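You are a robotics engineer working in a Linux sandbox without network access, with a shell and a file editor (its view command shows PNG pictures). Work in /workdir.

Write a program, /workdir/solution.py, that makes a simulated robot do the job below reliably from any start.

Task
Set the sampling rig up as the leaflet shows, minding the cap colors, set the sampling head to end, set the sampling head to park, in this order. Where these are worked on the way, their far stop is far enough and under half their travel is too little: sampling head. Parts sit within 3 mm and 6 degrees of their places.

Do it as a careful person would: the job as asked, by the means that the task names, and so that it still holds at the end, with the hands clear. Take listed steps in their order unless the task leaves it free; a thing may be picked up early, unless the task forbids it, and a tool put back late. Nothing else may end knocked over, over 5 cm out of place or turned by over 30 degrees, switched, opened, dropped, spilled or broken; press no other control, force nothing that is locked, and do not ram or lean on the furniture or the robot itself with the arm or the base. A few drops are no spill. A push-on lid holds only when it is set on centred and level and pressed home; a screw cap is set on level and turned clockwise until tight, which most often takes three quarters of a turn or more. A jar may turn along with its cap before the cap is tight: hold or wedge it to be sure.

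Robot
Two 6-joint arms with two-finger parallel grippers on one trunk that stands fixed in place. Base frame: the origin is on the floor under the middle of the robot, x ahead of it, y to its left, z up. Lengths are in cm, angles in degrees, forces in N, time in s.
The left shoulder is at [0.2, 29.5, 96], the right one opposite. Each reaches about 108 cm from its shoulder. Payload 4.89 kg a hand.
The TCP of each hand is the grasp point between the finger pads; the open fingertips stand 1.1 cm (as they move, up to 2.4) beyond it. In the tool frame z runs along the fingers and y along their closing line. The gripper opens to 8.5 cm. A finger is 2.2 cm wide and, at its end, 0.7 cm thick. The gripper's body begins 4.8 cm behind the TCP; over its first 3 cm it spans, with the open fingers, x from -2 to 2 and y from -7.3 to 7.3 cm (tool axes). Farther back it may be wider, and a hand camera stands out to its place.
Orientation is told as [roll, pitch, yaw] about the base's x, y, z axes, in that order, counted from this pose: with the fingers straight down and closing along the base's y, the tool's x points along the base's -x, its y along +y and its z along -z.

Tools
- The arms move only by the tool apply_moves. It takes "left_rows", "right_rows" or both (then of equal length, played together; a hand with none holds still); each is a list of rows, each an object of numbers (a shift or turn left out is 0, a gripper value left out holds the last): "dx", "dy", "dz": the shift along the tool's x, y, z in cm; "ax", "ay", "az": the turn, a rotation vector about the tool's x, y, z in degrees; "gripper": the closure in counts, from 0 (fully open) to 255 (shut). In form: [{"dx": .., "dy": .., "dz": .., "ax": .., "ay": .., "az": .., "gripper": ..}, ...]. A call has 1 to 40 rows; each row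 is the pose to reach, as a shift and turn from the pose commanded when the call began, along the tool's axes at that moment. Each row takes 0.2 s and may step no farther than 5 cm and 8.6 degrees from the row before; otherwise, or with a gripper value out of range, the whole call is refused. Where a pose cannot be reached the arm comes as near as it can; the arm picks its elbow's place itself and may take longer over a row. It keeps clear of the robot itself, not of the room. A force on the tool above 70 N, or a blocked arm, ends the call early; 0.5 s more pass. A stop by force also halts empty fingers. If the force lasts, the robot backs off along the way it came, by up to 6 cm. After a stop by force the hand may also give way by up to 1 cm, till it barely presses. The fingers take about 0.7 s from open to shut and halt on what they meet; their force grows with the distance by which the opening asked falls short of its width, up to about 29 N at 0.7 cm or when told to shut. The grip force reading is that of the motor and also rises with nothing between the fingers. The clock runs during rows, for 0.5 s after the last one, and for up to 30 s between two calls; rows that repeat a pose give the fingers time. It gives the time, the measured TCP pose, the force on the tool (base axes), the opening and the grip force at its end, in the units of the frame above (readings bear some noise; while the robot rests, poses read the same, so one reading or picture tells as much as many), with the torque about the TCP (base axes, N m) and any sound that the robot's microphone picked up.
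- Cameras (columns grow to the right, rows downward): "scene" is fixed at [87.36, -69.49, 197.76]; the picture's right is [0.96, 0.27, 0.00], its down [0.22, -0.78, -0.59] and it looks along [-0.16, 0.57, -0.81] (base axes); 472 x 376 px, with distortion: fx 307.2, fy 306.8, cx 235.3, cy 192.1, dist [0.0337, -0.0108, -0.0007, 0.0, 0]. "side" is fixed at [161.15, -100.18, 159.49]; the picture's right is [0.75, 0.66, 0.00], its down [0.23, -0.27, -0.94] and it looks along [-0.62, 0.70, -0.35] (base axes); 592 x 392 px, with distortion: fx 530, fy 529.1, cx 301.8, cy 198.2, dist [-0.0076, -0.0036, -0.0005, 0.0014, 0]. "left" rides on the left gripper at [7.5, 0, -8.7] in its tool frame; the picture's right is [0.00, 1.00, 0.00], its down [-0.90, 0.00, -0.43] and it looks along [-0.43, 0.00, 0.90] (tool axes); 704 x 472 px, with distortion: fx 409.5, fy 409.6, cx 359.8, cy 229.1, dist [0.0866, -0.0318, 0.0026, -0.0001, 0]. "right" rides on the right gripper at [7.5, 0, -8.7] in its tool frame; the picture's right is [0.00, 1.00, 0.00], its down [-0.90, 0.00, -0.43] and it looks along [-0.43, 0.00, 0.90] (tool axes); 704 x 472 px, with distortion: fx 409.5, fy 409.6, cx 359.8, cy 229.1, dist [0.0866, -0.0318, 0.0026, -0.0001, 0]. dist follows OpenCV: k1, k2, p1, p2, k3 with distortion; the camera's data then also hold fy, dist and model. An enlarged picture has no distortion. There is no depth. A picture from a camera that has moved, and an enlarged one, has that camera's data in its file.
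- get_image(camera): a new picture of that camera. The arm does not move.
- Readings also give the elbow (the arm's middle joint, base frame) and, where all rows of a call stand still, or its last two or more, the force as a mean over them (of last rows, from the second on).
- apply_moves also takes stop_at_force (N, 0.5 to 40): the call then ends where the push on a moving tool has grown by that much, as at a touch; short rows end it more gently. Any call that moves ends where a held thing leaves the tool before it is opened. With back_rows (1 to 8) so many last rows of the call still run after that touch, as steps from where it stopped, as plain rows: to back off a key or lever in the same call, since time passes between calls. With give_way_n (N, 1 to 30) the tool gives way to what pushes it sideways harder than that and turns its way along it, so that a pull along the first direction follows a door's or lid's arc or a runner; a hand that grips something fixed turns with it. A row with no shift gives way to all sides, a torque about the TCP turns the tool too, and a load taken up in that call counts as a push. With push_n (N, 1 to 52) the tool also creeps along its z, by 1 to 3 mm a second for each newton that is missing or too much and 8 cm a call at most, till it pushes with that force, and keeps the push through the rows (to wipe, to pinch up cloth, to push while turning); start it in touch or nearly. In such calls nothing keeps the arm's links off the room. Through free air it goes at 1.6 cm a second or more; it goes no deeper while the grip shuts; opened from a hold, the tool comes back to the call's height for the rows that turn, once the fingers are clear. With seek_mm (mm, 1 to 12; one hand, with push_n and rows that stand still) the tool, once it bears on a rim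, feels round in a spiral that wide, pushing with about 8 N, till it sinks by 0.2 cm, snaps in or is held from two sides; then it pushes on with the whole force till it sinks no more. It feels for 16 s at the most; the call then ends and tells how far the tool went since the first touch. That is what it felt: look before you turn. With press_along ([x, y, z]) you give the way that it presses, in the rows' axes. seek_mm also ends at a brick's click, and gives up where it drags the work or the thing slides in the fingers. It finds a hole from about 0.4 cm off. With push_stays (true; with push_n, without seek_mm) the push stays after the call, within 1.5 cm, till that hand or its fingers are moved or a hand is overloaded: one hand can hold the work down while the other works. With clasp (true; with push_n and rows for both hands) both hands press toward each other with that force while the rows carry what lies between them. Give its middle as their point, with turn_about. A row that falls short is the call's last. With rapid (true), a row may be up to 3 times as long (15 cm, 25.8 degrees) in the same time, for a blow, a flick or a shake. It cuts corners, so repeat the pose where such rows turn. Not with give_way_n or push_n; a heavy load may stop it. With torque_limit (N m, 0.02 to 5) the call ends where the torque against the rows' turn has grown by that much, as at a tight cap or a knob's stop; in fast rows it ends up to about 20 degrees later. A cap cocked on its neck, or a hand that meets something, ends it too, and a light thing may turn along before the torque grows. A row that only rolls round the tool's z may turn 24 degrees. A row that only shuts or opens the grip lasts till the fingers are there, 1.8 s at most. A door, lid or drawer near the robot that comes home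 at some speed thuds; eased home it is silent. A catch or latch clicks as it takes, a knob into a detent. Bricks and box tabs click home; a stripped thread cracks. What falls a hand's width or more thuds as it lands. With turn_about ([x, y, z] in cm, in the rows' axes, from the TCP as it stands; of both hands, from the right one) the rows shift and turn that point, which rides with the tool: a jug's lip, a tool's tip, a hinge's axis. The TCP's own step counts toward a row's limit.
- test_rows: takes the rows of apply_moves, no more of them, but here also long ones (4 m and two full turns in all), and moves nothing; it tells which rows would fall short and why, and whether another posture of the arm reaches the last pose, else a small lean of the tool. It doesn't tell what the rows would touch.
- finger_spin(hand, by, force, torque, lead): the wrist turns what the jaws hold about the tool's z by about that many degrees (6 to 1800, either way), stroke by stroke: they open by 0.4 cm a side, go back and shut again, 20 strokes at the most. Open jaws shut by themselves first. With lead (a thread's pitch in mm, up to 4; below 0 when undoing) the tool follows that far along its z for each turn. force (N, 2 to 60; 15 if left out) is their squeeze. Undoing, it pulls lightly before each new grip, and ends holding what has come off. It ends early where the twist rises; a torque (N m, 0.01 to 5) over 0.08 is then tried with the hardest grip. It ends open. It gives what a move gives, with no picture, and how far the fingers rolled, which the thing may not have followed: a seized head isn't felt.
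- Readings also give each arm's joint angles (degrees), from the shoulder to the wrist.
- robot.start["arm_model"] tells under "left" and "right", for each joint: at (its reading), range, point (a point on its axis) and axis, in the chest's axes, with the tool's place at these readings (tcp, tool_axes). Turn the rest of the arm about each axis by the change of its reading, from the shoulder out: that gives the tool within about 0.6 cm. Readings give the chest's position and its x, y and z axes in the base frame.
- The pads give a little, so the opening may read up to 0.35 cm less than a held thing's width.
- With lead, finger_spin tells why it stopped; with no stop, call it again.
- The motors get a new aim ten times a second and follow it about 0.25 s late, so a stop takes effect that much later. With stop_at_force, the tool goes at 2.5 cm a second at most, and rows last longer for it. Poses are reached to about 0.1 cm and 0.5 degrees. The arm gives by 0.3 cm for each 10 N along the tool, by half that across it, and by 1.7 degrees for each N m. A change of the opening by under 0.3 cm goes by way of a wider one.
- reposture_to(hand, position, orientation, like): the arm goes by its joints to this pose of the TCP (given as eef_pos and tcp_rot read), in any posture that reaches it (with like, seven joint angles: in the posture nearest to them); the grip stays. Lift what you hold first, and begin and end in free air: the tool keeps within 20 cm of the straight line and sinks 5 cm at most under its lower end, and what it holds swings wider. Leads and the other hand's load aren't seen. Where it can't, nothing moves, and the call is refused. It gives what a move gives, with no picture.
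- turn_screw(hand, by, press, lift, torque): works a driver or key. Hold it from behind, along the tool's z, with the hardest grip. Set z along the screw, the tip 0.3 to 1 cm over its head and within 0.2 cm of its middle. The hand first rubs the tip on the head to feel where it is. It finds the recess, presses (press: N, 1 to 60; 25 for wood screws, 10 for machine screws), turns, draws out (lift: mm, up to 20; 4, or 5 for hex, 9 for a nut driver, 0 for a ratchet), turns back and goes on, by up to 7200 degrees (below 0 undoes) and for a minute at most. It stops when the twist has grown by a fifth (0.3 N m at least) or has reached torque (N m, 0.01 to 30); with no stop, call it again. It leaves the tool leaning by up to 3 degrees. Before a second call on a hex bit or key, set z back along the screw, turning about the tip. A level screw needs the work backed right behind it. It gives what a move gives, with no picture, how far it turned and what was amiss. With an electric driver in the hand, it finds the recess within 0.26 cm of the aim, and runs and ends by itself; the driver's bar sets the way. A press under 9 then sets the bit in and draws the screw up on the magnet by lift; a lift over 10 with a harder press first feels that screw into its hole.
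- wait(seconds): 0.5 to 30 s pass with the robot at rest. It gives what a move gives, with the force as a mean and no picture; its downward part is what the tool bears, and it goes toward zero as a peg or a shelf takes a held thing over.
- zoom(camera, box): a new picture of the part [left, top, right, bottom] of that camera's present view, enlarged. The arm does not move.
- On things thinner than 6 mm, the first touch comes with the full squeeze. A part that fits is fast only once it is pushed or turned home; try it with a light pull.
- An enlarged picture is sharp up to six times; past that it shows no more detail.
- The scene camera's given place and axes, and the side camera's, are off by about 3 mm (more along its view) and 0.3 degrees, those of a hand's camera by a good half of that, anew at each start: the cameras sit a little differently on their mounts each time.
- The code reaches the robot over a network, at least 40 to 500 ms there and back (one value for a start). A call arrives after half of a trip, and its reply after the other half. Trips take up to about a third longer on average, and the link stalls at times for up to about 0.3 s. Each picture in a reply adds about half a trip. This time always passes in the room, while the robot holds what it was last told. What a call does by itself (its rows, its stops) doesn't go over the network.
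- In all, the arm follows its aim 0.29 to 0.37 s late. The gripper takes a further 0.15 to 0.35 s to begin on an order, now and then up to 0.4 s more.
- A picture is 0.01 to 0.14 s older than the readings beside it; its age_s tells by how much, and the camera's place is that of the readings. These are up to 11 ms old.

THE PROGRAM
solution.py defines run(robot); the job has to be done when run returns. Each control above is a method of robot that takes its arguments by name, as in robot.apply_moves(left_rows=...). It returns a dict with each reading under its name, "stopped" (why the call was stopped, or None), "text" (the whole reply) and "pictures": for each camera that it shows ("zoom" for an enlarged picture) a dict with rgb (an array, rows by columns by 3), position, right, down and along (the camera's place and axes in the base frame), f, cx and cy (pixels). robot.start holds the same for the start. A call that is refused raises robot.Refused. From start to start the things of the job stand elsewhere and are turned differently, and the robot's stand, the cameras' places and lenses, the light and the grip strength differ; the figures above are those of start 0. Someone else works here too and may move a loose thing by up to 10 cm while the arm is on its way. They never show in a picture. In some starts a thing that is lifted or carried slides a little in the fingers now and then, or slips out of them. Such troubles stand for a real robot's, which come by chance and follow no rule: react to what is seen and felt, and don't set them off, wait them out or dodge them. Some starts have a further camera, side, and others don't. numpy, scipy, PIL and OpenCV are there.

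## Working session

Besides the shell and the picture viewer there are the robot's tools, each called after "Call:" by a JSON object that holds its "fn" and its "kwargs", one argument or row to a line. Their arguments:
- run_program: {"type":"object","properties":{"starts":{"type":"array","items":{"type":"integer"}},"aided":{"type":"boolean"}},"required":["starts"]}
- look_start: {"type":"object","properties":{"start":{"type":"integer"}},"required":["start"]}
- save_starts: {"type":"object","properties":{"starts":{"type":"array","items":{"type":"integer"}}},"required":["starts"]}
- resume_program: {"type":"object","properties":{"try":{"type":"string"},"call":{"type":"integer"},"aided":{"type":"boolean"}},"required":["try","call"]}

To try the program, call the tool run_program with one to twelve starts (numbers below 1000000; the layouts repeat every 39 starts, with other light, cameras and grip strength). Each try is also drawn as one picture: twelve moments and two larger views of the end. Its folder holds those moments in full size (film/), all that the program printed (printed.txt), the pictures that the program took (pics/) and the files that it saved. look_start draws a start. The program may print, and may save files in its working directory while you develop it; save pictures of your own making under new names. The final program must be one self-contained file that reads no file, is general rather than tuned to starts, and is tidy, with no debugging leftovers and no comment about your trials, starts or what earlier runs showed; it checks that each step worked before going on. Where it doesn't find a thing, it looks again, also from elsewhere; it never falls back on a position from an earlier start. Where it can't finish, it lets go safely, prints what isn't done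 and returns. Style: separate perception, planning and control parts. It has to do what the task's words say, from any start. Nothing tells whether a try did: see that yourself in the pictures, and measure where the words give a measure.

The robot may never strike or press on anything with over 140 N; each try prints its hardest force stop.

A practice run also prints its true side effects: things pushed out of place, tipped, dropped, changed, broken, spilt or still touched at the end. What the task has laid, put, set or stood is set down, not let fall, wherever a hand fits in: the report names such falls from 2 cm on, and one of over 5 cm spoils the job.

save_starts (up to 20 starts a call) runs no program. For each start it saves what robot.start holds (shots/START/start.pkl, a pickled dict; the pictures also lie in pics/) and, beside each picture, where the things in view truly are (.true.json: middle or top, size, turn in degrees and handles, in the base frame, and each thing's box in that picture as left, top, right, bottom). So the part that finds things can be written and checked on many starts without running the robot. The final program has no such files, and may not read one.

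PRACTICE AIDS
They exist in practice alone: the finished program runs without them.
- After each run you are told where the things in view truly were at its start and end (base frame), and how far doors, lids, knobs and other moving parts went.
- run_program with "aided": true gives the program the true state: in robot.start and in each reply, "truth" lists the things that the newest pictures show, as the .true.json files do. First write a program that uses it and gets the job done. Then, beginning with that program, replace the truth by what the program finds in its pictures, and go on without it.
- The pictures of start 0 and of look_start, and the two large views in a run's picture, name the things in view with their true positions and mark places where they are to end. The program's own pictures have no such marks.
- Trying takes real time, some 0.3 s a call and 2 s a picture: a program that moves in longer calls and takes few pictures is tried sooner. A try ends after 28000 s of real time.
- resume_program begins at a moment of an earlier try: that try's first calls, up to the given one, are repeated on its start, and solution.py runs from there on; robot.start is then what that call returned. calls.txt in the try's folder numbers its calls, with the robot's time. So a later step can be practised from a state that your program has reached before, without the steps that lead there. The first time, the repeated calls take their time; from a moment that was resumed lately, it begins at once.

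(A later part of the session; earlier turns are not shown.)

```bash
cd /workdir; cat src/f_routes.py
```

```text
from c_views import *  # build: drop

# =====================================================================================
# Planning: free space, routes and viewpoints
# =====================================================================================


def carry_balls(T, balls):
    return np.column_stack([apply(T, balls[:, :3]), balls[:, 3]])


def clearance(balls, solids, far):
    """For each set of balls (..., n, 4): its least distance from the solids, or far if that is more."""
    least = np.full(balls.shape[:-1], far)
    if least.size:
        low, high = balls[..., :3].reshape(-1, 3).min(axis=0), balls[..., :3].reshape(-1, 3).max(axis=0)
        for solid in solids:
            if solid.distance((low + high) / 2) < np.linalg.norm(high - low) / 2 + balls[..., 3].max() + far:
                least = np.minimum(least, solid.distance(balls[..., :3]) - balls[..., 3])
    return least.min(axis=-1)


class Body:
    """Balls that move as one, sorted into bunches so that those far from a solid can be passed over."""

    def __init__(self, balls):
        bunches = [balls]
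        while len(bunches[0]) > 20:
            bunches = [half for b in bunches
                       for half in np.array_split(b[np.argsort(b[:, np.ptp(b[:, :3], axis=0).argmax()])], 2)]
        self.bunches = np.array([np.resize(bunch, bunches[0].shape) for bunch in bunches])
        self.middles = self.bunches[..., :3].mean(axis=1)
        self.extents = (np.linalg.norm(self.bunches[..., :3] - self.middles[:, None], axis=-1) + self.bunches[..., 3]).max(axis=1)
        self.middle = self.middles.mean(axis=0)
        self.extent = (np.linalg.norm(self.middles - self.middle, axis=1) + self.extents).max()

    def clearance(self, T, solids, far):
        """For each pose: the least distance from the solids, or far if that is more."""
        shape, T = T.shape[:-2], T.reshape(-1, 4, 4)
        least, middle, middles = np.full(len(T), far), apply(T, self.middle), apply(T, self.middles)
        for solid in solids:
            near = np.flatnonzero(solid.distance(middle) - self.extent < least)
            if len(near):
                at, bunch = np.nonzero(solid.distance(middles[near]) - self.extents < least[near, None])
                balls = self.bunches[bunch]
                gaps = solid.distance(apply(T[near[at]], balls[..., :3])) - balls[..., 3]
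                np.minimum.at(least, near[at], gaps.min(axis=1))
        return least.reshape(shape)


def line(a, b, step=1.5, turn_step=5.0):
    """Poses along the straight way from a to b, both included."""
    twist = turn_of(b[:3, :3] @ a[:3, :3].T)
    count = int(np.ceil(max(np.linalg.norm(b[:3, 3] - a[:3, 3]) / step, np.linalg.norm(twist) / turn_step, 1)))
    share = np.linspace(0, 1, count + 1)[:, None]
    return pose(a[:3, 3] * (1 - share) + b[:3, 3] * share, turn(share * twist) @ a[:3, :3])


@dataclass
class Space:
    """What one arm has to keep clear of. gaps: the openings it goes with; load: balls that cover what it holds."""
    kinematics: Kinematics
    solids: list
    gaps: tuple = (FULL_GAP,)
    load: np.ndarray = field(default_factory=lambda: np.zeros((0, 4)))

    def __post_init__(self):
        self.solids = self.solids + waiting_arm(-np.sign(self.kinematics.base[1]))

    def arm_room(self, T):
        """Room that the arm's links have at tool poses T (< 0: out of reach or too near something)."""
        _, chain, room = self.kinematics.solve(T)
        ok = room > 0
        room[ok] = np.minimum(room[ok], clearance(link_balls(chain[ok]), self.solids, 6.0) - 0.7)
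        return room

    @cached_property
    def hand(self):
        between = [beads((0, -gap / 2, z), (0, gap / 2, z), PAD_HALF, 1.2) for gap in self.gaps
                   for z in fingertip(gap) - np.array([PAD_HALF, 3.2])]
        return Body(np.vstack([*map(finger_balls, self.gaps), *between, HAND_BODY, self.load]))

    def hand_room(self, T, far):
        return self.hand.clearance(T, self.solids, far)

    def allows(self, path, margin):
        """Whether a path keeps the margin, which may taper to the room there is at its two ends."""
        q = self.kinematics.solve(path)[0]
        arm = self.arm_room(path)
        if np.abs(np.diff(q, axis=0)).max(initial=0) > 30 or arm.min() < min(0.0, arm[0] - 0.2):
            return False
        hand = self.hand_room(path, margin)
        run = np.concatenate([[0], np.cumsum(np.linalg.norm(np.diff(path[:, :3, 3], axis=0), axis=1))])
        taper = np.minimum(hand[0] + 0.2 * np.maximum(run - 5, 0), hand[-1] + 0.2 * np.maximum(run[-1] - run - 5, 0))
        return bool(np.all(hand >= np.minimum(margin, taper - 0.1) - 1e-6))

    def sidestep(self, T, margin):
        """The way from T to the nearest pose from which the hand can rise past everything."""
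        steps = [reach * heading(azimuth) + rise * UP
                 for reach, rise in ((1.5, 1), (3, 1.5), (6, 2), (3, -0.3)) for azimuth in range(0, 360, 45)]
        for step in [0 * UP, *steps]:
            aside = shifted(T, step)
            rise = line(aside, shifted(aside, 16 * UP))
            rise = rise[np.cumprod(self.kinematics.solve(rise)[2] > 0) > 0]
            if len(rise) > 2 and self.allows(np.concatenate([line(T, aside, 0.7), rise[1:]]), margin):
                return line(T, aside, 0.7) if step.any() else T[None]
        return T[None]

    def escapes(self, T, margin):
        """A few longer ways out from T, to the roomiest places around it."""
        knee = shifted(T, 1.5 * UP)
        ways = [np.concatenate([line(T, knee), line(knee, shifted(T, reach * heading(azimuth) + rise * UP))[1:]])
                for reach, rise in ((8, 3), (15, 3), (15, 9)) for azimuth in range(0, 360, 30)]
        ends = np.array([way[-1] for way in ways])
        order = np.argsort(-self.hand_room(ends, 8.0) - self.arm_room(ends))
        return itertools.islice((ways[k] for k in order if self.allows(ways[k], margin)), 3)

    def swing(self, a, b):
        """Poses from a to b with all joints moving evenly."""
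        qa, qb = self.kinematics.solve(np.stack([a, b]))[0]
        path = self.kinematics.forward(np.linspace(qa, qb, int(np.abs(qb - qa)[:3].sum() / 1.5 + np.abs(qb - qa).max() / 4) + 2))
        path[0], path[-1] = a, b
        return path

    def way_out(self, start, height):
        """A path carried on till it is at least this high, straight up or drawing back toward the shoulder."""
        T = start[-1]
        rise = max(height - T[2, 3], 0.0)
        inward = unit((self.kinematics.base - T[:3, 3]) * [1, 1, 0])
        for back in (0, 5, 10, 16):
            top = shifted(T, rise * UP + back * inward)
            if self.kinematics.solve(top)[2] > 0:
                knee = shifted(T, min(rise, 3.0) * UP)
                return np.concatenate([start, line(T, knee)[1:], line(knee, top)[1:]])
        return None

    def route(self, a, b, floor):
        """A free path between two tool poses, with as wide a margin as may be; None if there is none."""
        def ends():
            for margin in (2.5, 1.5, 0.6):
                start, end = self.sidestep(a, margin), self.sidestep(b, margin)
                yield start, end, margin
            yield from ((way, end, margin) for way in self.escapes(a, margin))
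            yield from ((start, way, margin) for way in self.escapes(b, margin))

        return next((path for path in (self.link(*choice, floor) for choice in ends()) if path is not None), None)

    def link(self, start, end, margin, floor):
        """A free path that begins along one short one and ends back along another, as low as may be; None if there is none."""
        tried = set()
        for height in floor + np.array([0, 9, 12, 16, 21, 26, 31, 37, 44]):
            key = (max(height, start[-1, 2, 3]), max(height, end[-1, 2, 3]))
            rise, fall = self.way_out(start, height), self.way_out(end, height)
            if key in tried or rise is None or fall is None:
                continue
            tried.add(key)
            for middle in (line(rise[-1], fall[-1]), self.swing(rise[-1], fall[-1])):
                path = np.concatenate([rise, middle[1:], fall[-2::-1]])
                if self.allows(path, margin):
                    return path
        return self.detour(start, end, margin, floor)

    def detour(self, start, end, margin, floor):
        """A link by way of poses drawn in toward the shoulder."""
        for height, reach in itertools.product((12, 22, 32, 40), (42, 52, 34)):
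            rise, fall = self.way_out(start, floor + height), self.way_out(end, floor + height)
            if rise is None or fall is None:
                continue
            legs = [rise]
            for top in (rise[-1], fall[-1]):
                out = unit((top[:3, 3] - self.kinematics.base) * [1, 1, 0])
                drawn_in = pose(self.kinematics.base * [1, 1, 0] + reach * out + (floor + 36) * UP,
                                frame_along((0, 0, 0), -UP, top[:3, 0])[:3, :3])
                legs.append(self.swing(legs[-1][-1], drawn_in)[1:])
            path = np.concatenate(legs + [self.swing(legs[-1][-1], fall[-1])[1:], fall[-2::-1]])
            if self.allows(path, margin):
                return path
        return None


def tool_poses_facing(target, distances, tilts, azimuths, rolls=(0,), above=0.0):
    """Tool poses whose camera faces the target, tilted from straight down toward each azimuth.

    above: by how many degrees the target is to appear above the middle of the picture.
    """
    distance, tilt, azimuth, roll = np.array(list(itertools.product(distances, tilts, azimuths, rolls)), float).T
    R = (turn(azimuth[:, None] * UP) @ turn(tilt[:, None] * [0, -1, 0]) @ turn([180, 0, 0]) @ turn([0, 0, -90])
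         @ turn(roll[:, None] * UP))
    return pose(target - distance[:, None] * R[:, :, 2], R @ turn([-above, 0, 0])) @ inverse(CAMERA_MOUNT)


def hidden(cameras, points, solids):
    """For each pose of a hand's camera, the share of the points that lie behind solids, by the fingers or out of the picture."""
    eyes, local = cameras[:, :3, 3], apply(inverse(cameras), points)
    across, down = local[..., 0] / local[..., 2], local[..., 1] / local[..., 2]
    covered = (np.abs(across) > 0.8) | (down < -0.52) | (down > 0.05)
    for k, point in enumerate(points):
        rays, lengths = unit(eyes - point), np.linalg.norm(eyes - point, axis=1)
        for solid in solids:
            if solid.distance(point) > 0:
                covered[:, k] |= solid.entry(point, rays) < lengths
    return covered.mean(axis=1)


def viewpoints(space, now, points, occluders, distance, tilt, earlier):
    """Tool poses for a picture of the points from about this distance and tilt, unlike the earlier views, with costs."""
    target = points.mean(axis=0)
    tools = tool_poses_facing(target, distance * np.array([1, 1.25, 1.6]), range(2, 63, 12), range(0, 360, 20), (-35, 0, 35), 10)
    tools = tools[space.arm_room(tools) > 0.3]
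    tools = tools[space.hand_room(tools, 3.0) > 2.5]
    eyes = (tools @ CAMERA_MOUNT)[:, :3, 3]
    joints = space.kinematics.solve(np.concatenate([now[None], tools]))[0]
    cost = (np.abs(angle_between(eyes - target, UP) - tilt) / 15 + 3 * (np.linalg.norm(eyes - target, axis=1) / distance - 1)
            + np.abs(joints[1:] - joints[0]).max(axis=1) / 120 + 8 * hidden(tools @ CAMERA_MOUNT, points, occluders))
    for view in earlier:
        if view.inside(view.project(target)):
            cost += 3 * np.maximum(1 - angle_between(eyes - target, view.eye - target) / 35, 0)
    order = np.argsort(cost)[:4]
    return list(zip(cost[order], tools[order]))
```

```bash
cd /workdir; cat src/g_moves.py
```

```text
from e_parts import *  # build: drop
from f_routes import *  # build: drop

# =====================================================================================
# Planning: what is where, and how to move a part
# =====================================================================================

BACK_OFF = 6.0
OVER_RIM = 1.2
PLAY = 0.7
LEAST_ROOM = 0.1
RELAY_COST = 7.0
CHANCE = np.random.default_rng(0)  # varies viewpoints and passing places, so that a second attempt is not like the first


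@dataclass
class Seat:
    """The pose in which a part is to be left, and how deep it sits there. A passing place has no name."""
    T: np.ndarray
    depth: float = 0.0
    name: str = None


@dataclass
class World:
    """What is known of the bench. misses: tool poses at which something went wrong."""
    stage: np.ndarray
    board: np.ndarray
    travel: float = 0.0
    parts: list = field(default_factory=list)
    misses: list = field(default_factory=list)

    @property
    def head(self):
        return self.stage @ pose([0, HEAD_PARK - self.travel, HEAD_HEIGHT])

    @property
    def leaflet(self):
        return self.board @ LEAFLET_BY_BOARD

    def supports(self):
        return [BENCH.carried(self.board), BOARD.carried(self.board), PLATE.carried(self.stage)]

    def fixtures(self):
        return ([solid.carried(self.stage) for solid in GANTRY + RINGS + STOPS]
                + [solid.carried(self.head) for solid in HEAD_SOLIDS]
                + [solid.carried(self.board) for solid in [SLEEVE, *BOARD_RACKS]]
                + [solid.carried(self.leaflet) for solid in LEAFLET_SOLIDS])

    def surroundings(self):
        return ROBOT_SOLIDS + [solid.carried(self.board) for solid in APPARATUS]

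    def loose(self, *without):
        return [solid for part in self.parts if part not in without for solid in part.solids()]

    def occluders(self, *without):
        return self.supports()[1:] + self.fixtures() + self.loose(*without)

    def solids(self, *without):
        return self.supports() + self.fixtures() + self.surroundings() + self.loose(*without)

    def seated(self, name):
        return next((part for part in self.parts if part.seat == name), None)

    def riders(self):
        """The parts that sit in the head."""
        body = HEAD_BODY.carried(self.head)
        return [part for part in self.parts if any(body.distance(solid.T[:3, 3]) < 1.5 for solid in part.solids())]

    def slid(self, travel):
        """This world with the head, and all that it carries, at another place on its rail."""
        shift, riders = (self.travel - travel) * self.stage[:3, 1], self.riders()
        parts = [Part(part.kind, shifted(part.T, shift), part.seat) if part in riders else part for part in self.parts]
        return World(self.stage, self.board, travel, parts, self.misses)

    def seat(self, name):
        """A seat by its name: "block", "well 1" to "well 5" from the PARK side, a ring's, "pocket 1" or 2, "hole"."""
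        word, _, number = name.partition(" ")
        if word == "well":
            foot = [*np.add(BLOCK_SEAT, WELLS[int(number) - 1]), KINDS["block"].height - WELL_DEPTH]
            return Seat(self.stage @ pose(foot), WELL_DEPTH, name)
        if word == "pocket":
            return Seat(self.head @ pose([*POCKETS[int(number) - 1], -POCKET_DEPTH]), POCKET_DEPTH, name)
        if word == "hole":
            return Seat(self.head @ pose([*SYRINGE_HOLE, -HUB_HEIGHT]), HUB_HEIGHT, name)
        if word == "block":
            return Seat(self.stage @ pose([*BLOCK_SEAT, 0]), STOP_HEIGHT, name)
        return Seat(self.stage @ pose([*CUP_SEATS[word], 0]), RING_HEIGHT, name)

    def sleeve(self):
        return Seat(self.board @ pose([*SLEEVE.T[:2, 3], SLEEVE.T[2, 3] + SLEEVE.half[2] - HUB_HEIGHT]), HUB_HEIGHT)

    def in_the_way(self, part, seat):
        """The other parts that stand in this one, or where it has to come down to its seat."""
        way = Body(load_balls(part.kind)), line(seat.T, shifted(seat.T, (seat.depth + OVER_RIM) * UP))
        return [other for other in self.parts if other is not part and other.kind.name != "block"
                and (way[0].clearance(way[1], other.solids(), 1.0).min() < -0.1 and not other.seat
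                     or part.kind.name == "block" and part.solids()[0].distance(other.T[:3, 3]) < -0.3)]

    def level_under(self, points):
        """The height of the bench, board or plate at each place."""
        level = np.full(points.shape[:-1], self.board[2, 3])
        for solid in self.supports()[1:]:
            top = solid.T[2, 3] + solid.half[2]
            level = np.where(solid.distance(points * [1, 1, 0] + top * UP) < 0.01, top, level)
        return level

    def free_places(self, part, attitude):
        """The poses in which a part turned like this can rest on a level place, and how much room it has in each."""
        balls = carry_balls(pose(R=attitude), load_balls(part.kind))
        corners = np.vstack([section.corners() for section in part.kind.sections]) @ attitude.T
        foot = np.append((attitude @ part.kind.middle)[:2], corners[:, 2].min())
        x, y = CHANCE.uniform(0, 1.5, 2)
        grid = apply(self.board, lattice(np.arange(x - 11.5, 16, 1.5), np.arange(y - 19, 56, 1.5), [0])[:, :3])
        grid[:, 2] = self.level_under(grid)
        rims = grid[:, None] + ((corners[::3] - foot)[:, None] + circle(0.8, 0, count=4)).reshape(-1, 3)
        grid = grid[(np.ptp(self.level_under(rims), axis=1) == 0) & (WORK_TOP.carried(self.board).distance(rims).max(axis=1) < 0)]
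        reserved = box("block seat", (-2, 2), (-7.5, 7.5), (0, 3)).carried(self.seat("block").T)
        solids = self.fixtures() + self.surroundings() + self.loose(part) + [reserved, PLUG.carried(self.board)]
        room = Body(balls).clearance(pose((grid - foot)[:, None] + np.outer([0, 6], UP)), solids, 5.0).min(axis=1)
        for step in self.supports()[1:]:
            beside = grid[:, 2] < step.T[2, 3]
            room[beside] = np.minimum(room[beside], Body(balls).clearance(pose(grid[beside] - foot), [step], 5.0) + 1.0)
        overhead = np.min([solid.distance(grid + 15 * UP) for solid in solids], axis=0)
        return pose(grid - foot, attitude)[room > 1.2], np.minimum(room, overhead - 5)[room > 1.2]


def sits_in(part, seat):
    """Whether a part is at a seat, to well within what the task allows."""
    return np.linalg.norm(part.middle - apply(seat.T, part.kind.middle)) < 0.27 and angle_between(part.T[:3, 2], UP) < 6


def centred(kind, held):
    """A part's pose in tool axes once the pads have squared it up between them."""
    line_of_pads = np.array([0.0, 1.0, 0.0])
    z = unit(held[:3, 2] * [1, 0, 1])
    x = line_of_pads * np.sign(held[1, 0]) if kind.name == "block" else held[:3, 0]
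    centre = apply(held, kind.middle) * [1, 0, 1]
    return frame_along(centre - kind.height / 2 * z, z, x)


def seating(seat, near, held, kind):
    """The tool pose next to a given one that puts a part held like this at the seat's pose."""
    now = near @ held
    x = seat[:3, 0] * np.sign(dot(seat[:3, 0], now[:3, 0])) if kind.name == "block" else now[:3, 0]
    return frame_along(seat[:3, 3], seat[:3, 2], x) @ inverse(held)


def load_balls(kind):
    """Balls that cover a part, in its own axes."""
    if kind.name == "block":
        return np.vstack([lattice([-0.8, 0.8], np.linspace(-6.3, 6.3, 9), [1.3], 1.3), lattice([-2, 2], [-7.5, 7.5], [0, 2.6])])
    return np.vstack([beads(s.T[:3, 3] - (s.half[2] - 0.5 * s.half[0]) * UP, s.T[:3, 3] + (s.half[2] - 0.5 * s.half[0]) * UP,
                            s.half[0], 0.8) for s in kind.sections if s.name not in OPENINGS])


def grasp_pose(kind, tilt, low, reach):
    """The tool's pose in the part's axes, leaning by tilt about its closing line.

    The pads' corners come down to the height low, and at most as far as reach beyond the part's axis.
    """
    sine, cosine = abs(np.sin(np.radians(tilt))), abs(np.cos(np.radians(tilt)))
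    across, height = min(1.2 * sine, reach - PAD_HALF * cosine), low + PAD_HALF * sine
    R = turn([0, tilt, 0]) @ TOOL_DOWN
    pad_end = np.array([-np.sign(tilt) * across, 0, height if abs(tilt) <= 90 else kind.height - height])
    return pose(pad_end - fingertip(kind.width) * R[:, 2], R)


@cache
def grasps_of(name):
    """The grasps of a kind of part (or of the knob), and how much each is to be avoided."""
    kind, options = {**KINDS, "knob": KNOB_KIND}[name], []
    tilts = [0] + [sign * tilt for tilt in (15, 30, 45, 60, 75, 89, 91, 105, 120, 135) for sign in (1, -1)]
    reaches = sorted({3.0, kind.width / 2 - 0.25, 0.5}, reverse=True) if name != "syringe" else [3.0, 1.2]
    for tilt, (rank, low), reach in itertools.product(tilts, enumerate(kind.grip_heights), reaches):
        T, cost = grasp_pose(kind, tilt, low, reach), 0.5 * rank + 0.5 * reaches.index(reach) + 0.3 * (tilt < 0)
        if reach < 3 and (abs(tilt) < 40 or name in ("block", "knob") or np.allclose(T, options[-1][0])):
            continue
        if name != "block":
            options.append((T, cost))
        elif abs(tilt) < 50:
            options += [(pose([0, along, 0], turn([0, 0, 90])) @ T, cost + abs(along)) for along in (0, -1.5, 1.5, -3, 3)]
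    return np.array([T for T, _ in options]), np.array([cost for _, cost in options])


def backed_off(T, distance=BACK_OFF):
    return shifted(T, -distance * T[..., :3, 2])


def lift_for(part):
    """How far a part has to rise to be free of any holder."""
    return HUB_HEIGHT + 1.8 if part.kind.name == "syringe" and part.T[2, 2] > 0.8 else 4.0


@cache
def gripping_hand(width, play):
    """The hand as it comes to a part of this width, with the pads where they will be once shut on it."""
    balls = np.vstack([finger_balls(width + play), pad_balls(width - 0.1), HAND_BODY])
    balls[balls[:, 3] > 0, 3] += 0.4
    return Body(balls)


class Dock:
    """The ways in which one hand can hold a part at one place: a cost for each grasp and spin about the part's axis."""

    def __init__(self, kinematics, world, kind, T, lift, grasps, without=()):
        self.width, self.lift = kind.width, lift
        self.space = Space(kinematics, world.solids(*without))
        self.groups = [[s] for s in world.supports()] + [
            [s for s in world.fixtures() + world.surroundings() if s.name != kind.name], world.loose(*without)]
        if kind.name != "block":
            T = frame_along(T[:3, 3], T[:3, 2], -UP if abs(T[2, 2]) < 0.99 else world.stage[:3, 0])
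        spins = np.arange(0, 360, 180.0 if kind.name == "block" else 10.0)
        self.tools = T @ pose(R=turn(spins[:, None] * UP)) @ grasps[:, None]
        self.cost = np.full(self.tools.shape[:2], np.inf)
        self.checked = np.zeros(self.cost.shape, bool)
        ends = np.stack([self.tools, backed_off(self.tools), shifted(self.tools, lift * UP)])
        reach = kinematics.solve(ends)[2].min(axis=0)
        ok = (reach > 0) & (self.tools[..., 2, 2] < 0.05)
        lean = angle_between(self.tools[..., :3, 2], -UP) / 45
        stretch = np.maximum(4 - reach, 0) if kind.name == "syringe" else 0.3 * np.maximum(3 - reach, 0)
        self.extra = stretch + 0.6 * lean**2 + 0.25 * lean**4
        for miss in world.misses:
            alike = np.linalg.norm(self.tools[..., :3, 3] - miss[:3, 3], axis=-1) < 1.0
            self.extra += 3.0 * alike * (np.abs(dot(self.tools[..., :3, 1], miss[:3, 1])) > 0.93)
        plug = PLUG.carried(world.board)
        self.extra += 1.0 * (plug.distance(self.tools[..., :3, 3] + 2.4 * self.tools[..., :3, 2]) < 0.5 * kind.width + 0.8)
        self.cost[ok] = self.extra[ok] + self.crowding(self.tools[ok][:, None])

    def crowding(self, paths, play=PLAY):
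        """The cost of how near the hand comes to things along each path."""
        total = np.zeros(len(paths))
        for group in self.groups:
            ok = np.isfinite(total)
            room = gripping_hand(self.width, play).clearance(paths[ok], group, 0.7).min(axis=-1)
            total[ok] += np.where(room < LEAST_ROOM, np.inf, 3 * ((0.7 - room) / 0.6) ** 2)
        return total

    def best(self, grasp):
        """The best spin for this grasp, checked along the hand's way in and out."""
        while True:
            at = grasp, np.argmin(self.cost[grasp])
            if self.checked[at] or np.isinf(self.cost[at]):
                return at
            T = self.tools[at]
            path = np.concatenate([line(backed_off(T), T, 0.8), line(T, shifted(T, self.lift * UP), 0.8)])
            jump = np.abs(np.diff(self.space.kinematics.solve(path)[0], axis=0)).max()
            free = jump < 30 and self.space.arm_room(path[::2]).min() > 0
            self.cost[at] = self.extra[at] + self.crowding(path[None])[0] if free else np.inf
            self.checked[at] = True

    def opening(self, T):
        """The widest useful opening with which to come to a tool pose."""
        path = line(backed_off(T), T, 0.8)[None]
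        least = self.crowding(path)[0]
        return self.width + next(play for play in (2.0, 1.5, 1.1, PLAY) if self.crowding(path, play)[0] <= least + 0.4)


@dataclass
class Move:
    """One hand takes a part at the tool pose pick, coming with this opening, and leaves it at a seat."""
    side: str
    part: Part
    seat: Seat
    pick: np.ndarray
    place: np.ndarray
    opening: float
    cost: float


class Planner:
    """Chooses hands and grasps, and passing places where a part cannot go straight to its seat."""

    def __init__(self, kinematics, world):
        self.kinematics, self.world = kinematics, world

    def docks(self, kind, T, lift, without):
        return {side: Dock(kinematics, self.world, kind, T, lift, grasps_of(kind.name)[0], without)
                for side, kinematics in self.kinematics.items()}

    def join(self, part, seat, picks, places):
        """The cheapest move between two sets of docks; None if no grasp suits both."""
        moves = []
        for side in self.kinematics:
            pick, place = picks[side], places[side]
            while True:
                total = grasps_of(part.kind.name)[1] + pick.cost.min(axis=1) + place.cost.min(axis=1)
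                grasp = np.argmin(total)
                if np.isinf(total[grasp]):
                    break
                a, b = pick.best(grasp), place.best(grasp)
                if grasps_of(part.kind.name)[1][grasp] + pick.cost[a] + place.cost[b] <= total[grasp]:
                    moves.append(Move(side, part, seat, pick.tools[a], place.tools[b], pick.opening(pick.tools[a]), total[grasp]))
                    break
        return min(moves, key=lambda move: move.cost, default=None)

    def resting_places(self, part, attitude, toward, count):
        """Places at which to leave a part turned like this, well apart and best first."""
        poses, room = self.world.free_places(part, attitude)
        spots = apply(poses, part.kind.middle)
        spans = [np.linalg.norm(spots - kinematics.base, axis=1) for kinematics in self.kinematics.values()]
        near_edge = np.maximum(-7 - apply(inverse(self.world.board), spots)[:, 0], 0)
        badness = (2 * np.maximum(4.5 - room, 0) + 0.3 * np.maximum(np.max(spans, axis=0) - 78, 0) + 0.3 * near_edge
                   + 0.05 * (np.linalg.norm(spots - part.middle, axis=1) + np.linalg.norm(spots - toward, axis=1))
                   + CHANCE.uniform(0, 1, len(spots)))
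        chosen = []
        for k in np.argsort(badness):
            if len(chosen) < count and all(np.linalg.norm(spots[k] - other) > 7 for other in [*spots[chosen], part.middle]):
                chosen.append(k)
        return [Seat(T) for T in poses[chosen]]

    def passing_places(self, part, toward):
        """Places at which to leave a part for a while, best first. One that does not stand may be laid on its side."""
        name, stands = part.kind.name, part.T[2, 2] > 0.7
        if name == "block":
            yaws = azimuth_of(part.T[:3, 0]), azimuth_of(self.world.stage[:3, 0])
            return [seat for yaw in yaws for seat in self.resting_places(part, turn(yaw * UP), toward, 4)]
        upright = [] if name == "syringe" else self.resting_places(part, np.eye(3), toward, 8)
        if stands and upright:
            return upright
        lying = [self.resting_places(part, frame_along(0 * UP, axis)[:3, :3], toward, 3)
                 for axis in heading(azimuth_of(part.middle) + CHANCE.normal([145, 215, 180, 105, 255], 10))]
        lying = [seat for rank in itertools.zip_longest(*lying) for seat in rank if seat]
        return [self.world.sleeve()] * (name == "syringe") + lying[:5] + upright[:3] + lying[5:] + upright[3:]

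    def first_move(self, part, seat, ignored=()):
        """The first move that brings a part toward its seat, with the cost of all of them; None if there is none."""
        kind, without = part.kind, (part, *ignored)
        picks = self.docks(kind, part.T, lift_for(part), without)
        if all(np.isinf(dock.cost).all() for dock in picks.values()):
            return None
        places = self.docks(kind, seat.T, seat.depth + OVER_RIM, without)
        best = self.join(part, seat, picks, places)
        if best and best.cost < RELAY_COST + 2 or kind.name == "syringe" and part.T[2, 2] > 0.9:
            return best
        for tried, stop in enumerate(self.passing_places(part, seat.T[:3, 3])):
            if best and best.cost < RELAY_COST + 2 + tried:
                break
            between = self.docks(kind, stop.T, stop.depth + 4.0, without)
            first = self.join(part, stop, picks, between)
            second = first and self.join(part, seat, between, places)
            if second or first and part.T[2, 2] < 0.7:
                first.cost += RELAY_COST + (second.cost if second else 20)
                best = min(first, best or first, key=lambda move: move.cost)
        return best

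    def move_aside(self, part, away_from):
        """A move that takes a part to a passing place well away from a point; None if there is none."""
        picks = self.docks(part.kind, part.T, lift_for(part), [part])
        for stop in self.passing_places(part, part.middle):
            if np.linalg.norm(stop.T[:3, 3] - away_from) > 10:
                move = self.join(part, stop, picks, self.docks(part.kind, stop.T, stop.depth + 4.0, [part]))
                if move:
                    return move
        return None

    def clearing_move(self, part, seat):
        """A move that takes away a neighbour which hinders the hand; None if none would help."""
        neighbours = [other for other in self.world.parts
                      if other is not part and not other.seat and other.kind.name not in ("block", "syringe")
                      and min(solid.distance(other.middle) for solid in part.solids()) < 9]
        options = []
        for ignored in [[other] for other in neighbours] + [neighbours] * (len(neighbours) > 1):
            then = (len(ignored) == 1 or not options) and self.first_move(part, seat, ignored)
            ignored = sorted(ignored, key=lambda other: np.linalg.norm(other.middle - part.middle))
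            move = then and next(filter(None, (self.move_aside(other, part.middle) for other in ignored)), None)
            if move:
                move.cost += RELAY_COST * len(ignored) + then.cost
                options.append(move)
        return min(options, key=lambda move: move.cost, default=None)

    def next_move(self, part, seat):
        """The move to make next so that a part gets to its seat; None if there is none."""
        for other in self.world.in_the_way(part, seat):
            return self.move_aside(other, seat.T[:3, 3])
        move = self.first_move(part, seat)
        if move and move.cost < 18:
            return move
        return min(filter(None, (move, self.clearing_move(part, seat))), key=lambda m: m.cost, default=None)

    def placing(self, side, part, held, seat, near):
        """The tool pose that seats a part held like this (its pose in tool axes), near a given one; None if there is none."""
        dock = Dock(self.kinematics[side], self.world, part.kind, seat.T, seat.depth + OVER_RIM, inverse(held)[None], [part])
        dock.extra += np.linalg.norm(turn_of(near[:3, :3].T @ dock.tools[0, :, :3, :3]), axis=-1) / 60
        dock.cost += dock.extra
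        at = dock.best(0)
        return dock.tools[at] if np.isfinite(dock.cost[at]) else None

    def slide(self, goal):
        """The hand, the grip on the knob and the opening that take the head farthest toward a travel, and how far."""
        grasps, dislike = grasps_of("knob")
        count = int(abs(goal - self.world.travel) / 4) + 2
        options = []
        for side, kinematics in self.kinematics.items():
            worst = None
            for reached, travel in enumerate(np.linspace(self.world.travel, goal, count)):
                world = self.world.slid(travel)
                dock = Dock(kinematics, world, KNOB_KIND, world.head @ KNOB_FOOT, 0.0, grasps)
                first = dock if worst is None else first
                worst = dock.cost if worst is None else np.maximum(worst, dock.cost)
                cost = worst + dislike[:, None] + 2 * np.abs(dot(dock.tools[..., :3, 1], world.stage[:3, 0]))
                for at in zip(*np.unravel_index(np.argsort(cost, axis=None)[:20], cost.shape)):
                    a, b = first.tools[at], dock.tools[at]
                    path = np.concatenate([line(backed_off(a), a), line(a, b), line(b, backed_off(b))])
                    smooth = np.abs(np.diff(kinematics.solve(path)[0], axis=0)).max() < 30
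                    if reached and np.isfinite(cost[at]) and smooth and dock.space.arm_room(path).min() > 0:
                        options.append((cost[at] - 10 * reached, side, a, first, travel))
                        break
        if not options:
            return None
        _, side, grip, dock, travel = min(options, key=lambda option: option[0])
        return side, grip, dock.opening(grip), travel
```

```bash
cd /workdir; cat src/h_arm.py src/i_scout.py
```

```text
from g_moves import *  # build: drop

# =====================================================================================
# Control: the arms
# =====================================================================================

TIGHT = 1.0
ASTRAY = 0.6


class Trouble(Exception):
    """A step that did not work out."""


class NoWay(Trouble):
    """A motion that could not be planned; nothing has moved."""


class Arm:
    """Moves one hand along given poses. aim: the pose last commanded, as far as the readings tell it."""

    def __init__(self, robot, side):
        self.robot, self.side = robot, side
        self.kinematics = Kinematics(robot.start, side)
        self.mount_error = np.zeros(6)
        self.lens = View(robot.start["pictures"][side], side)
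        self.note(robot.start)
        self.aim, self.readings = self.T, 1

    def note(self, reply):
        side = self.side
        tilt = Rotation.from_euler("xyz", reply[f"{side}_tcp_rot"], degrees=True).as_matrix()
        self.T = pose(reply[f"{side}_eef_pos"], tilt @ TOOL_DOWN)
        self.gap = reply[f"{side}_finger_gap"]
        self.force = np.array(reply.get(f"{side}_mean force", reply[f"{side}_wrist_force"]), float)
        self.stopped = reply["stopped"]

    def command(self, poses, gap=None, **options):
        """One call of apply_moves through the poses. Returns how far (cm) from the last one the hand ended."""
        local = inverse(self.aim) @ np.asarray(poses)
        rows = [dict(zip(("dx", "dy", "dz", "ax", "ay", "az"), map(float, [*T[:3, 3], *turn_of(T[:3, :3])])))
                for T in local]
        if gap is not None:
            rows[0]["gripper"] = int(np.clip(round(255 * (1 - gap / FULL_GAP)), 0, 255))
        try:
            self.note(self.robot.apply_moves(**{f"{self.side}_rows": rows}, **options))
        except self.robot.Refused as refusal:
            raise Trouble(f"a move was refused ({refusal})") from refusal
        error = inverse(poses[-1]) @ self.T
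        step = np.concatenate([error[:3, 3], turn_of(error[:3, :3])])
        miss = max(np.linalg.norm(step[:3]), 0.3 * np.linalg.norm(step[3:]))
        if self.stopped or "push_n" in options:
            self.aim, self.readings = self.T, 0
        elif self.readings and miss < ASTRAY and np.linalg.norm(self.force) > 5:
            self.aim = poses[-1]
        else:
            self.readings = self.readings + 1 if miss < ASTRAY else 1
            trust = max(1 / self.readings, 0.6 if np.linalg.norm(step[:3]) > 0.2 else 0.1)
            self.aim = nudged(poses[-1], trust * step)
        return miss

    def follow(self, path, pace=1.0, gap=None, corrections=2):
        """Runs along a path at a pace (one, or one for each of its steps), easing in and out, and lets the arm settle."""
        path = np.concatenate([self.aim[None], path[1:]])
        turns = Rotation.from_matrix(path[:, :3, :3])
        effort = np.maximum(np.linalg.norm(np.diff(path[:, :3, 3], axis=0), axis=1) / 4.0,
                            np.degrees((turns[1:] * turns[:-1].inv()).magnitude()) / 7.5)
        run = np.concatenate([[0], np.cumsum(effort / pace + 1e-9)])
        ramp = np.array([0.25, 0.6])
        strides = np.concatenate([ramp, np.ones(max(int(np.ceil(run[-1] - 2 * ramp.sum())), 0)), ramp[::-1]])
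        at = np.minimum(np.cumsum(strides) / strides.sum() * run[-1], run[-1])
        poses = pose(np.column_stack([np.interp(at, run, path[:, k, 3]) for k in range(3)]),
                     Slerp(run, turns)(at).as_matrix())
        poses = np.concatenate([poses, poses[-1:]])
        while len(poses):
            swung = np.linalg.norm(turn_of(self.aim[:3, :3].T @ poses[:, :3, :3]), axis=1) > 160
            count = min(40, int(np.argmax(swung)) if swung.any() else len(poses))
            miss = self.command(poses[:count], gap)
            if self.stopped or miss > (2.0 if corrections else ASTRAY):
                raise Trouble(f"the {self.side} arm was held up on its way ({self.stopped or 'it fell short'})")
            if miss > ASTRAY:
                return self.follow(np.concatenate([self.aim[None], poses[count - 1:]]), np.min(pace), None, corrections - 1)
            poses, gap = poses[count:], None

    def move(self, T, pace):
        self.follow(line(self.aim, T), pace)

    def feel(self, goals, force, speed):
        """Goes straight from pose to pose (speed in cm/s) till something is touched. Tells whether something was."""
        legs = [line(a, b, 0.2 * speed, speed)[1:] for a, b in zip([self.aim, *goals], goals)]
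        poses = np.concatenate(legs + [goals[-1:]])
        for first in range(0, len(poses), 40):
            if self.command(poses[first:first + 40], stop_at_force=force) > ASTRAY or self.stopped:
                return True
        return False

    def press_down(self, rows, **options):
        """Presses straight down with a set force for so many rows."""
        self.command([self.aim] * rows, press_along=[float(v) for v in -self.aim[2, :3]], **options)

    def set_gap(self, gap, rise=0.0):
        self.command([shifted(self.aim, rise * UP)] * 2, gap)

    def picture(self, target=None, width=None):
        """A picture from this hand; with a target, enlarged so that it spans that width (cm) there."""
        if target is None:
            picture = self.robot.get_image(camera=self.side)["pictures"][self.side]
        else:
            self.lens.T = self.T @ CAMERA_MOUNT
            half = self.lens.size / 2 * np.clip(width * self.lens.scale_at(target) / self.lens.size[0], 1 / 6, 0.95)
            middle = np.clip(self.lens.project(target), half, self.lens.size - half)
            edges = [int(round(v)) for v in (*(middle - half), *(middle + half))]
            picture = self.robot.zoom(camera=self.side, box=edges)["pictures"]["zoom"]
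        view = View(picture, self.side, self.gap)
        view.T = nudged(view.reported, self.mount_error)
        return view


class Workcell:
    """Both arms, of which one works while the other waits aside. load: the part in hand and its pose in tool axes."""

    def __init__(self, robot):
        self.arms = {side: Arm(robot, side) for side in OTHER}
        self.usable = list(self.arms)
        self.world = self.arm = self.load = None

    @property
    def planner(self):
        return Planner({side: self.arms[side].kinematics for side in self.usable}, self.world)

    def carried(self):
        """The part in hand, with its pose brought up to date; None if the hand is empty."""
        if self.load is None:
            return None
        part, held = self.load
        part.T = self.arm.T @ held
        return part

    def space(self, arm, gap=None):
        if self.world is None:
            return Space(arm.kinematics, ROBOT_SOLIDS)
        if self.load is None or arm is not self.arm:
            return Space(arm.kinematics, self.world.solids(), (arm.gap, gap) if gap else (arm.gap,))
        part, held = self.load
        return Space(arm.kinematics, self.world.solids(part), (arm.gap,), carry_balls(held, load_balls(part.kind)))

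    def go(self, T, gap=None):
        """Takes the working hand to a pose, setting its opening on the way."""
        space = self.space(self.arm, gap)
        path = space.route(self.arm.aim, T, BENCH_HEIGHT + PLATE_HEIGHT)
        if path is None:
            raise NoWay(f"the {self.arm.side} arm found no free way")
        self.travel(path, space.hand_room(path, 6.0), gap)

    def travel(self, path, room, gap):
        """Runs along a path, the slower the less room there is; where it is tight, by touch."""
        room = np.minimum(room[1:], room[:-1])
        pace = np.clip(ndimage.minimum_filter1d(room, 5) / 5, 0.3, 1.0 if self.load is None else 0.75)
        for tight, steps in itertools.groupby(range(len(room)), lambda k: room[k] < TIGHT):
            steps = np.array(list(steps))
            if not tight:
                self.arm.follow(path[steps[0]:steps[-1] + 2], pace[steps], gap)
                gap = None
            elif self.arm.feel(path[steps + 1], 10.0, 2.5):
                behind = path[:steps[-1] + 2]
                nearest = np.argmin(np.linalg.norm(behind[:, :3, 3] - self.arm.T[:3, 3], axis=1))
                self.arm.move(behind[max(nearest - 1, 0)], 0.2)
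                raise Trouble(f"the {self.arm.side} arm touched something on its way")
        if gap is not None:
            self.arm.set_gap(gap)

    def park(self):
        if self.arm is not None:
            outward = 55 if self.arm.side == "left" else -55
            self.go(pose(self.arm.kinematics.base * [1, 1, 0] + 38 * heading(outward) + 134 * UP, turn(outward * UP) @ TOOL_DOWN))
            self.arm = None

    def use(self, side):
        if self.arm is not self.arms[side]:
            self.park()
            self.arm = self.arms[side]
        return self.arm

    def make_ready(self):
        """Draws each hand out from under its shoulder and parks it."""
        for side in self.arms:
            arm = self.use(side)
            out = (arm.T[:3, 3] - arm.kinematics.base) * [1, 1, 0]
            if np.linalg.norm(out) < 33:
                arm.move(shifted(arm.aim, 33 * unit(out) - out), 1.0)
        self.park()

    def go_to_any(self, options):
        """Goes to the first of these (side, tool pose) that there is a way to. Tells whether there was one."""
        for side, T in options:
            self.use(side)
            try:
                self.go(T)
                return True
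            except NoWay:
                continue
        return False
from h_arm import *  # build: drop

# =====================================================================================
# Control: taking the pictures that keep the world up to date
# =====================================================================================

SEARCH_ORDER = ["block", "syringe", "rinse vial", "rinse vial", "orange cup", "cream cup"] + [f"{c} vial" for c in CAP_COLOURS]
SEARCH_AREA = box("area", (-15, 24), (-24, 60), (0, 14))
SURVEYS = ([(1, -13, 36, 5), (1, -13, 36, 32), (1, 2, 36, 28), (1, 2, 36, 5), (-7, 24, 36, 5), (-7, 24, 36, 30)],
           [(x, y, 27, tilt) for x, y in ((-6, -15), (8, -15), (8, 4), (-6, 4), (-6, 22), (-6, 40)) for tilt in (12, 38)],
           [(x, y, 32, tilt) for x, y in ((4, 50), (4, 34), (4, 18), (16, 4), (16, -14), (0, -6)) for tilt in (20, 45)])


class Scout:
    """Finds the rig and the parts, and looks again wherever something has changed."""

    def __init__(self, cell):
        self.cell = cell
        self.lost_at, self.likely = [], []

    @property
    def world(self):
        return self.cell.world

    def face(self, points, distance, tilt, earlier=(), sides=None, without=()):
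        """Brings a hand's camera to face the points. Tells whether that could be done."""
        cell, options = self.cell, []
        for side in sides or cell.usable:
            arm = cell.arms[side]
            found = viewpoints(cell.space(arm), arm.aim, np.atleast_2d(points), self.world.occluders(*without), distance, tilt, earlier)
            options += [(cost + 1.5 * (arm is not cell.arm), side, T) for cost, T in found]
        return cell.go_to_any(option[1:] for option in sorted(options, key=lambda option: option[0]))

    def find_rig(self):
        """Finds the stage and the board from above, from further places if need be."""
        views = []
        for looks in ({"left": (5, 45), "right": (5, -30)}, {"right": (-12, 20, -50), "left": (-15, 25, 60)}):
            for side, azimuths in looks.items():
                eye = np.array([38.0 + len(views) // 4 * 6, 18.0 if side == "left" else -22.0, 142.0])
                for azimuth in azimuths:
                    target = 72 * heading(azimuth) + BENCH_HEIGHT * UP
                    sight = target - eye
                    T = tool_poses_facing(target, [np.linalg.norm(sight)], [angle_between(sight, -UP)], [azimuth_of(sight)])[0]
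                    if self.cell.go_to_any([(side, T)]):
                        views.append(self.cell.arm.picture())
            stage = find_stage(views)
            board = None if stage is None else find_board(views, stage)
            if board is not None:
                self.cell.world = World(stage, board)
                return views
        raise Trouble("the stage and the parts board were not found")

    def calibrate(self, overview):
        """Fits the stage and the mounts of both hand cameras to close views of the stage."""
        cell, world, views = self.cell, self.world, []
        world.parts = [Part(UNSURVEYED, world.board)]
        for side in sorted(cell.arms, key=lambda side: cell.arms[side] is not cell.arm):
            own = []
            for y, distance, tilt in ((-6, 38, 10), (-8, 25, 8), (-3, 27, 45), (-9, 27, 45), (2, 24, 25)):
                if self.face(apply(world.stage, lattice([-6, 2], [y - 6, y + 6], [0.5])[:, :3]), distance, tilt, own, [side], world.parts):
                    own.append(cell.arm.picture())
            views += own
            if len(own) < 3:
                cell.usable.remove(side)
        fit = fit_stage(views + overview, world.stage, (0.6, 0.3, 0.15, 0.1), {side: np.zeros(6) for side in cell.arms})
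        if fit.features < 15 or not cell.usable:
            raise Trouble("the stage could not be made out closely")
        for side, error in fit.mounts.items():
            cell.arms[side].mount_error = error
        world.stage = fit.T
        world.board = fit_board(views + overview, shifted(world.board, (fit.T[2, 3] - PLATE_HEIGHT - world.board[2, 3]) * UP), (0.4, 0.2))

    def read_leaflet(self, panel):
        """The colours in a panel of the leaflet, from the PARK side on."""
        cell, leaflet = self.cell, self.world.leaflet
        target, options = apply(leaflet, panel.middle), []
        tools = tool_poses_facing(target, [30, 36, 44, 52], [60, 50, 40], azimuth_of(leaflet[:3, 0]) + np.arange(-45, 46, 15))
        for side in cell.usable:
            space = cell.space(cell.arms[side])
            for T in tools[(space.arm_room(tools) > 0.5) & (space.hand_room(tools, 4.0) > 3)]:
                sight = (T @ CAMERA_MOUNT)[:3, 3] - target
                options.append((np.linalg.norm(sight) + 0.5 * angle_between(sight, leaflet[:3, 2]), side, T))
        options = [option[1:] for option in sorted(options, key=lambda option: option[0])]
        for first in range(0, min(len(options), 24), 6):
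            if cell.go_to_any(options[first:first + 6]):
                colours = read_panel(cell.arm.picture(target, 22), leaflet, panel)
                if colours:
                    return colours
        raise Trouble("the leaflet could not be read")

    def find_head(self):
        """Measures where the head is on its rail."""
        world, views = self.world, []
        for distance, tilt in ((24, 15), (24, 40), (40, 10), (40, 35), (50, 20)):
            if self.face(apply(world.head, KNOB.corners()[40::8] + 0.1 * UP), distance, tilt, views):
                views.append(self.cell.arm.picture())
            travel = fit_head(views, world.stage) if len(views) > 1 else None
            if travel is not None:
                self.note_travel(0.0 if travel < 0.08 else min(travel, HEAD_TRAVEL))
                return
        raise Trouble("the head's knob was not found")

    def note_travel(self, travel):
        shift = (self.world.travel - travel) * self.world.stage[:3, 1]
        for part in self.world.riders() if travel != self.world.travel else ():
            part.T, part.views = shifted(part.T, shift), []
        self.world.travel = travel

    def picture(self, focus):
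        """A labelled picture from where the working hand is. Parts that it shows to be gone are given up as lost."""
        view, carried = label(self.cell.arm.picture(), focus), self.cell.carried()
        for part in list(self.world.parts):
            if part.kind is UNSURVEYED or part is carried:
                continue
            match, area, share = compare(part.kind, part.T, view, self.world.occluders(part))
            if area < 0.7 * part.kind.width**2 or view.scale_at(part.middle) < 9:
                continue
            if match > 0.4:
                part.views = sorted([view, *part.views], key=lambda v: -v.scale_at(part.middle))[:5]
            elif match < 0.1 and share > 0.8 and view.inside(view.project(part.middle), 40) and not part.faint:
                self.lose(part)
        return view

    def lose(self, part):
        if part in self.world.parts:
            self.world.parts.remove(part)
            self.lost_at.append(part.middle)
            self.likely.append(part)

    def missing(self):
        names = list(SEARCH_ORDER)
        for part in self.world.parts:
            if part.kind is not UNSURVEYED:
                names.remove(part.kind.name)
        return names

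    def search(self, views, region):
        """Looks through some views for the missing parts."""
        world = self.world
        ballot, before = Ballot(views, region, world.surroundings()), len(world.parts)
        for name in self.missing():
            known = [part for part in world.parts if part.kind is not UNSURVEYED]
            likely = [part.T for part in self.likely if part.kind.name == name][-2:]
            likely += [world.sleeve().T, world.seat("hole").T] * (name == "syringe")
            occluders = world.occluders(*set(world.parts) - set(known))
            part = find_part(KINDS[name], ballot, occluders, world.board[2, 3], known, likely)
            if part:
                world.parts.append(part)
        found, world.parts = world.parts[before:], [part for part in world.parts if part.kind is not UNSURVEYED]
        for part in found:
            self.refit(part, part.views)
            part.faint = any(lost.kind is part.kind and np.linalg.norm(lost.middle - part.middle) < 0.5 for lost in self.likely)

    def search_around(self, place):
        views, bench = [], self.world.board[2, 3]
        for tilt in (5, 32, 32):
            if self.face(place + circle(4, 0.5, count=6), 32, tilt, views):
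                views.append(self.picture(place))
        self.search(views, box("area", (-20, 20), (-20, 20), (0, max(place[2] + 8 - bench, 14))).carried(pose([*place[:2], bench])))

    def survey(self, looks, earlier):
        """Takes pictures of places on the bench, never twice quite alike, and searches them."""
        world, views = self.world, []
        for x, y, distance, tilt in looks + CHANCE.uniform(-1, 1, np.shape(looks)) * [1.5, 1.5, 1, 4]:
            place = apply(world.board, [x, y, 2.0])
            unseen = [part for part in world.parts if part.kind is UNSURVEYED]
            if self.face(place + circle(7, 0, count=8), distance, tilt, (earlier + views)[-6:], without=unseen):
                views.append(self.picture(place))
        self.search(views, SEARCH_AREA.carried(world.board))
        return views

    def find_missing(self):
        """Looks where parts were lost, and then all over the bench, till it has every part."""
        for _ in range(len(SEARCH_ORDER)):
            if self.lost_at and self.missing():
                self.search_around(self.lost_at.pop())
        views = []
        for looks in SURVEYS:
            if self.missing():
                views = self.survey(looks, views)
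        self.lost_at = []

    def refit(self, part, views, level=None):
        """Fits a part to views anew, level if it seems to stand or lie on what is under it. Returns its worst match."""
        kind, occluders = part.kind, self.world.occluders(part)
        part.T = fit_part(kind, part.T, views, occluders, (0.4, 0.2))
        if part.T[2, 2] < 0.9 and kind.name != "block":
            along = [shifted(part.T, step * part.T[:3, 2]) for step in (0, -0.5, 0.5, -1, 1, -1.5, 1.5)]
            part.T = fit_part(kind, max(along, key=lambda T: agreement(kind, T, views, occluders)[0]), views, occluders, (0.4, 0.2))
        if level is None:
            level = self.world.sleeve().T[2, 3] if kind.name == "syringe" else self.world.level_under(part.middle)
        tilt, height = angle_between(part.T[:3, 2], UP), part.middle[2] - level
        if tilt < 6 and abs(height - kind.height / 2) < 0.17:
            part.T = fit_part(kind, part.T, views, occluders, (0.25, 0.2), standing_on(level))
        elif abs(tilt - 90) < 3 and abs(height - kind.width / 2) < 0.2 and kind.name not in ("block", "syringe"):
            part.T = fit_part(kind, part.T, views, occluders, (0.25, 0.2), lying_on(level, kind))
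        return min(agreement(kind, part.T, [view], occluders)[0] or 1.0 for view in views)

    def study(self, part):
        """Measures a part and its neighbours from close by. Tells whether it was there."""
        views = []
        body = part.kind.sections[0].carried(part.T)
        points = np.vstack([body.corners()[::4 if body.round else 1], [part.middle] * 4])
        for tilt in (12, 42):
            if self.face(points, 26 if part.kind.name == "block" else 21, tilt, views, without=[part]):
                views.append(self.picture(part.middle))
            if part not in self.world.parts:
                return False
        for other in self.world.parts:
            if other is not part and not other.seat and other.views and np.linalg.norm(other.middle - part.middle) < 12:
                self.refit(other, other.views)
        part.views = views if len(views) > 1 else part.views
        if self.refit(part, part.views) < 0.55:
            self.lose(part)
        return part in self.world.parts

    def confirm(self, part):
        """One more look from where the hand is. Tells whether all is still as it was measured."""
        before, count = part.middle, len(self.world.parts)
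        view = self.picture(part.middle)
        if len(self.world.parts) < count:
            return False
        if self.refit(part, [view] + [v for v in part.views if v is not view][:2]) < 0.55:
            self.lose(part)
        return part in self.world.parts and np.linalg.norm(part.middle - before) < 0.3

    def look_in_hand(self):
        """Measures how the part in hand is held."""
        (part, held), tool = self.cell.load, self.cell.arm.T
        expected = tool @ held
        view = self.picture(apply(expected, part.kind.middle))
        self.cell.load = part, inverse(tool) @ fit_held(part.kind, expected, tool, view)

    def inspect(self, parts):
        """Looks at seated parts from two sides or more; any that does not sit properly counts as loose again."""
        views, unclear = [], parts

        def clear_views(part):
            looks = ((view, *compare(part.kind, part.T, view, self.world.occluders(part))) for view in views)
            return [view for view, match, area, _ in looks if match > 0.5 and area > 0.4 * part.kind.width**2]

        for tilt in (15, 42, 30, 50):
            points = np.array([apply(part.T, share * part.kind.height * UP) for part in unclear for share in (0.8, 1)])
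            if self.face(points, 22 + 0.5 * np.ptp(points, axis=0).max(), tilt, views, without=parts):
                views.append(self.picture(points.mean(axis=0)))
            unclear = [part for part in parts if part in self.world.parts and len(clear_views(part)) < 2]
            if not unclear:
                break
        if len(views) < 2 and unclear:
            raise Trouble("the seated parts could not be looked over")
        for part in parts:
            if part in self.world.parts:
                name, part.seat, part.views = part.seat, None, views if part in unclear else clear_views(part)
                if not self.count_in(part, self.world.seat(name)) and self.refit(part, views) < 0.45:
                    self.lose(part)

    def count_in(self, part, seat):
        """Gives a part a seat if it is measured there, or if its views match it there about as well as anywhere."""
        if np.linalg.norm(part.middle - apply(seat.T, part.kind.middle)) > 2.5:
            return False
        occluders = self.world.occluders(part)
        self.refit(part, part.views, seat.T[2, 3])
        at_seat, as_fitted = (agreement(part.kind, T, part.views, occluders)[0] for T in (seat.T, part.T))
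        if at_seat > 0.5 and (sits_in(part, seat) or at_seat > as_fitted - 0.07):
            part.seat, part.T = seat.name, seat.T
        return part.seat is not None
```

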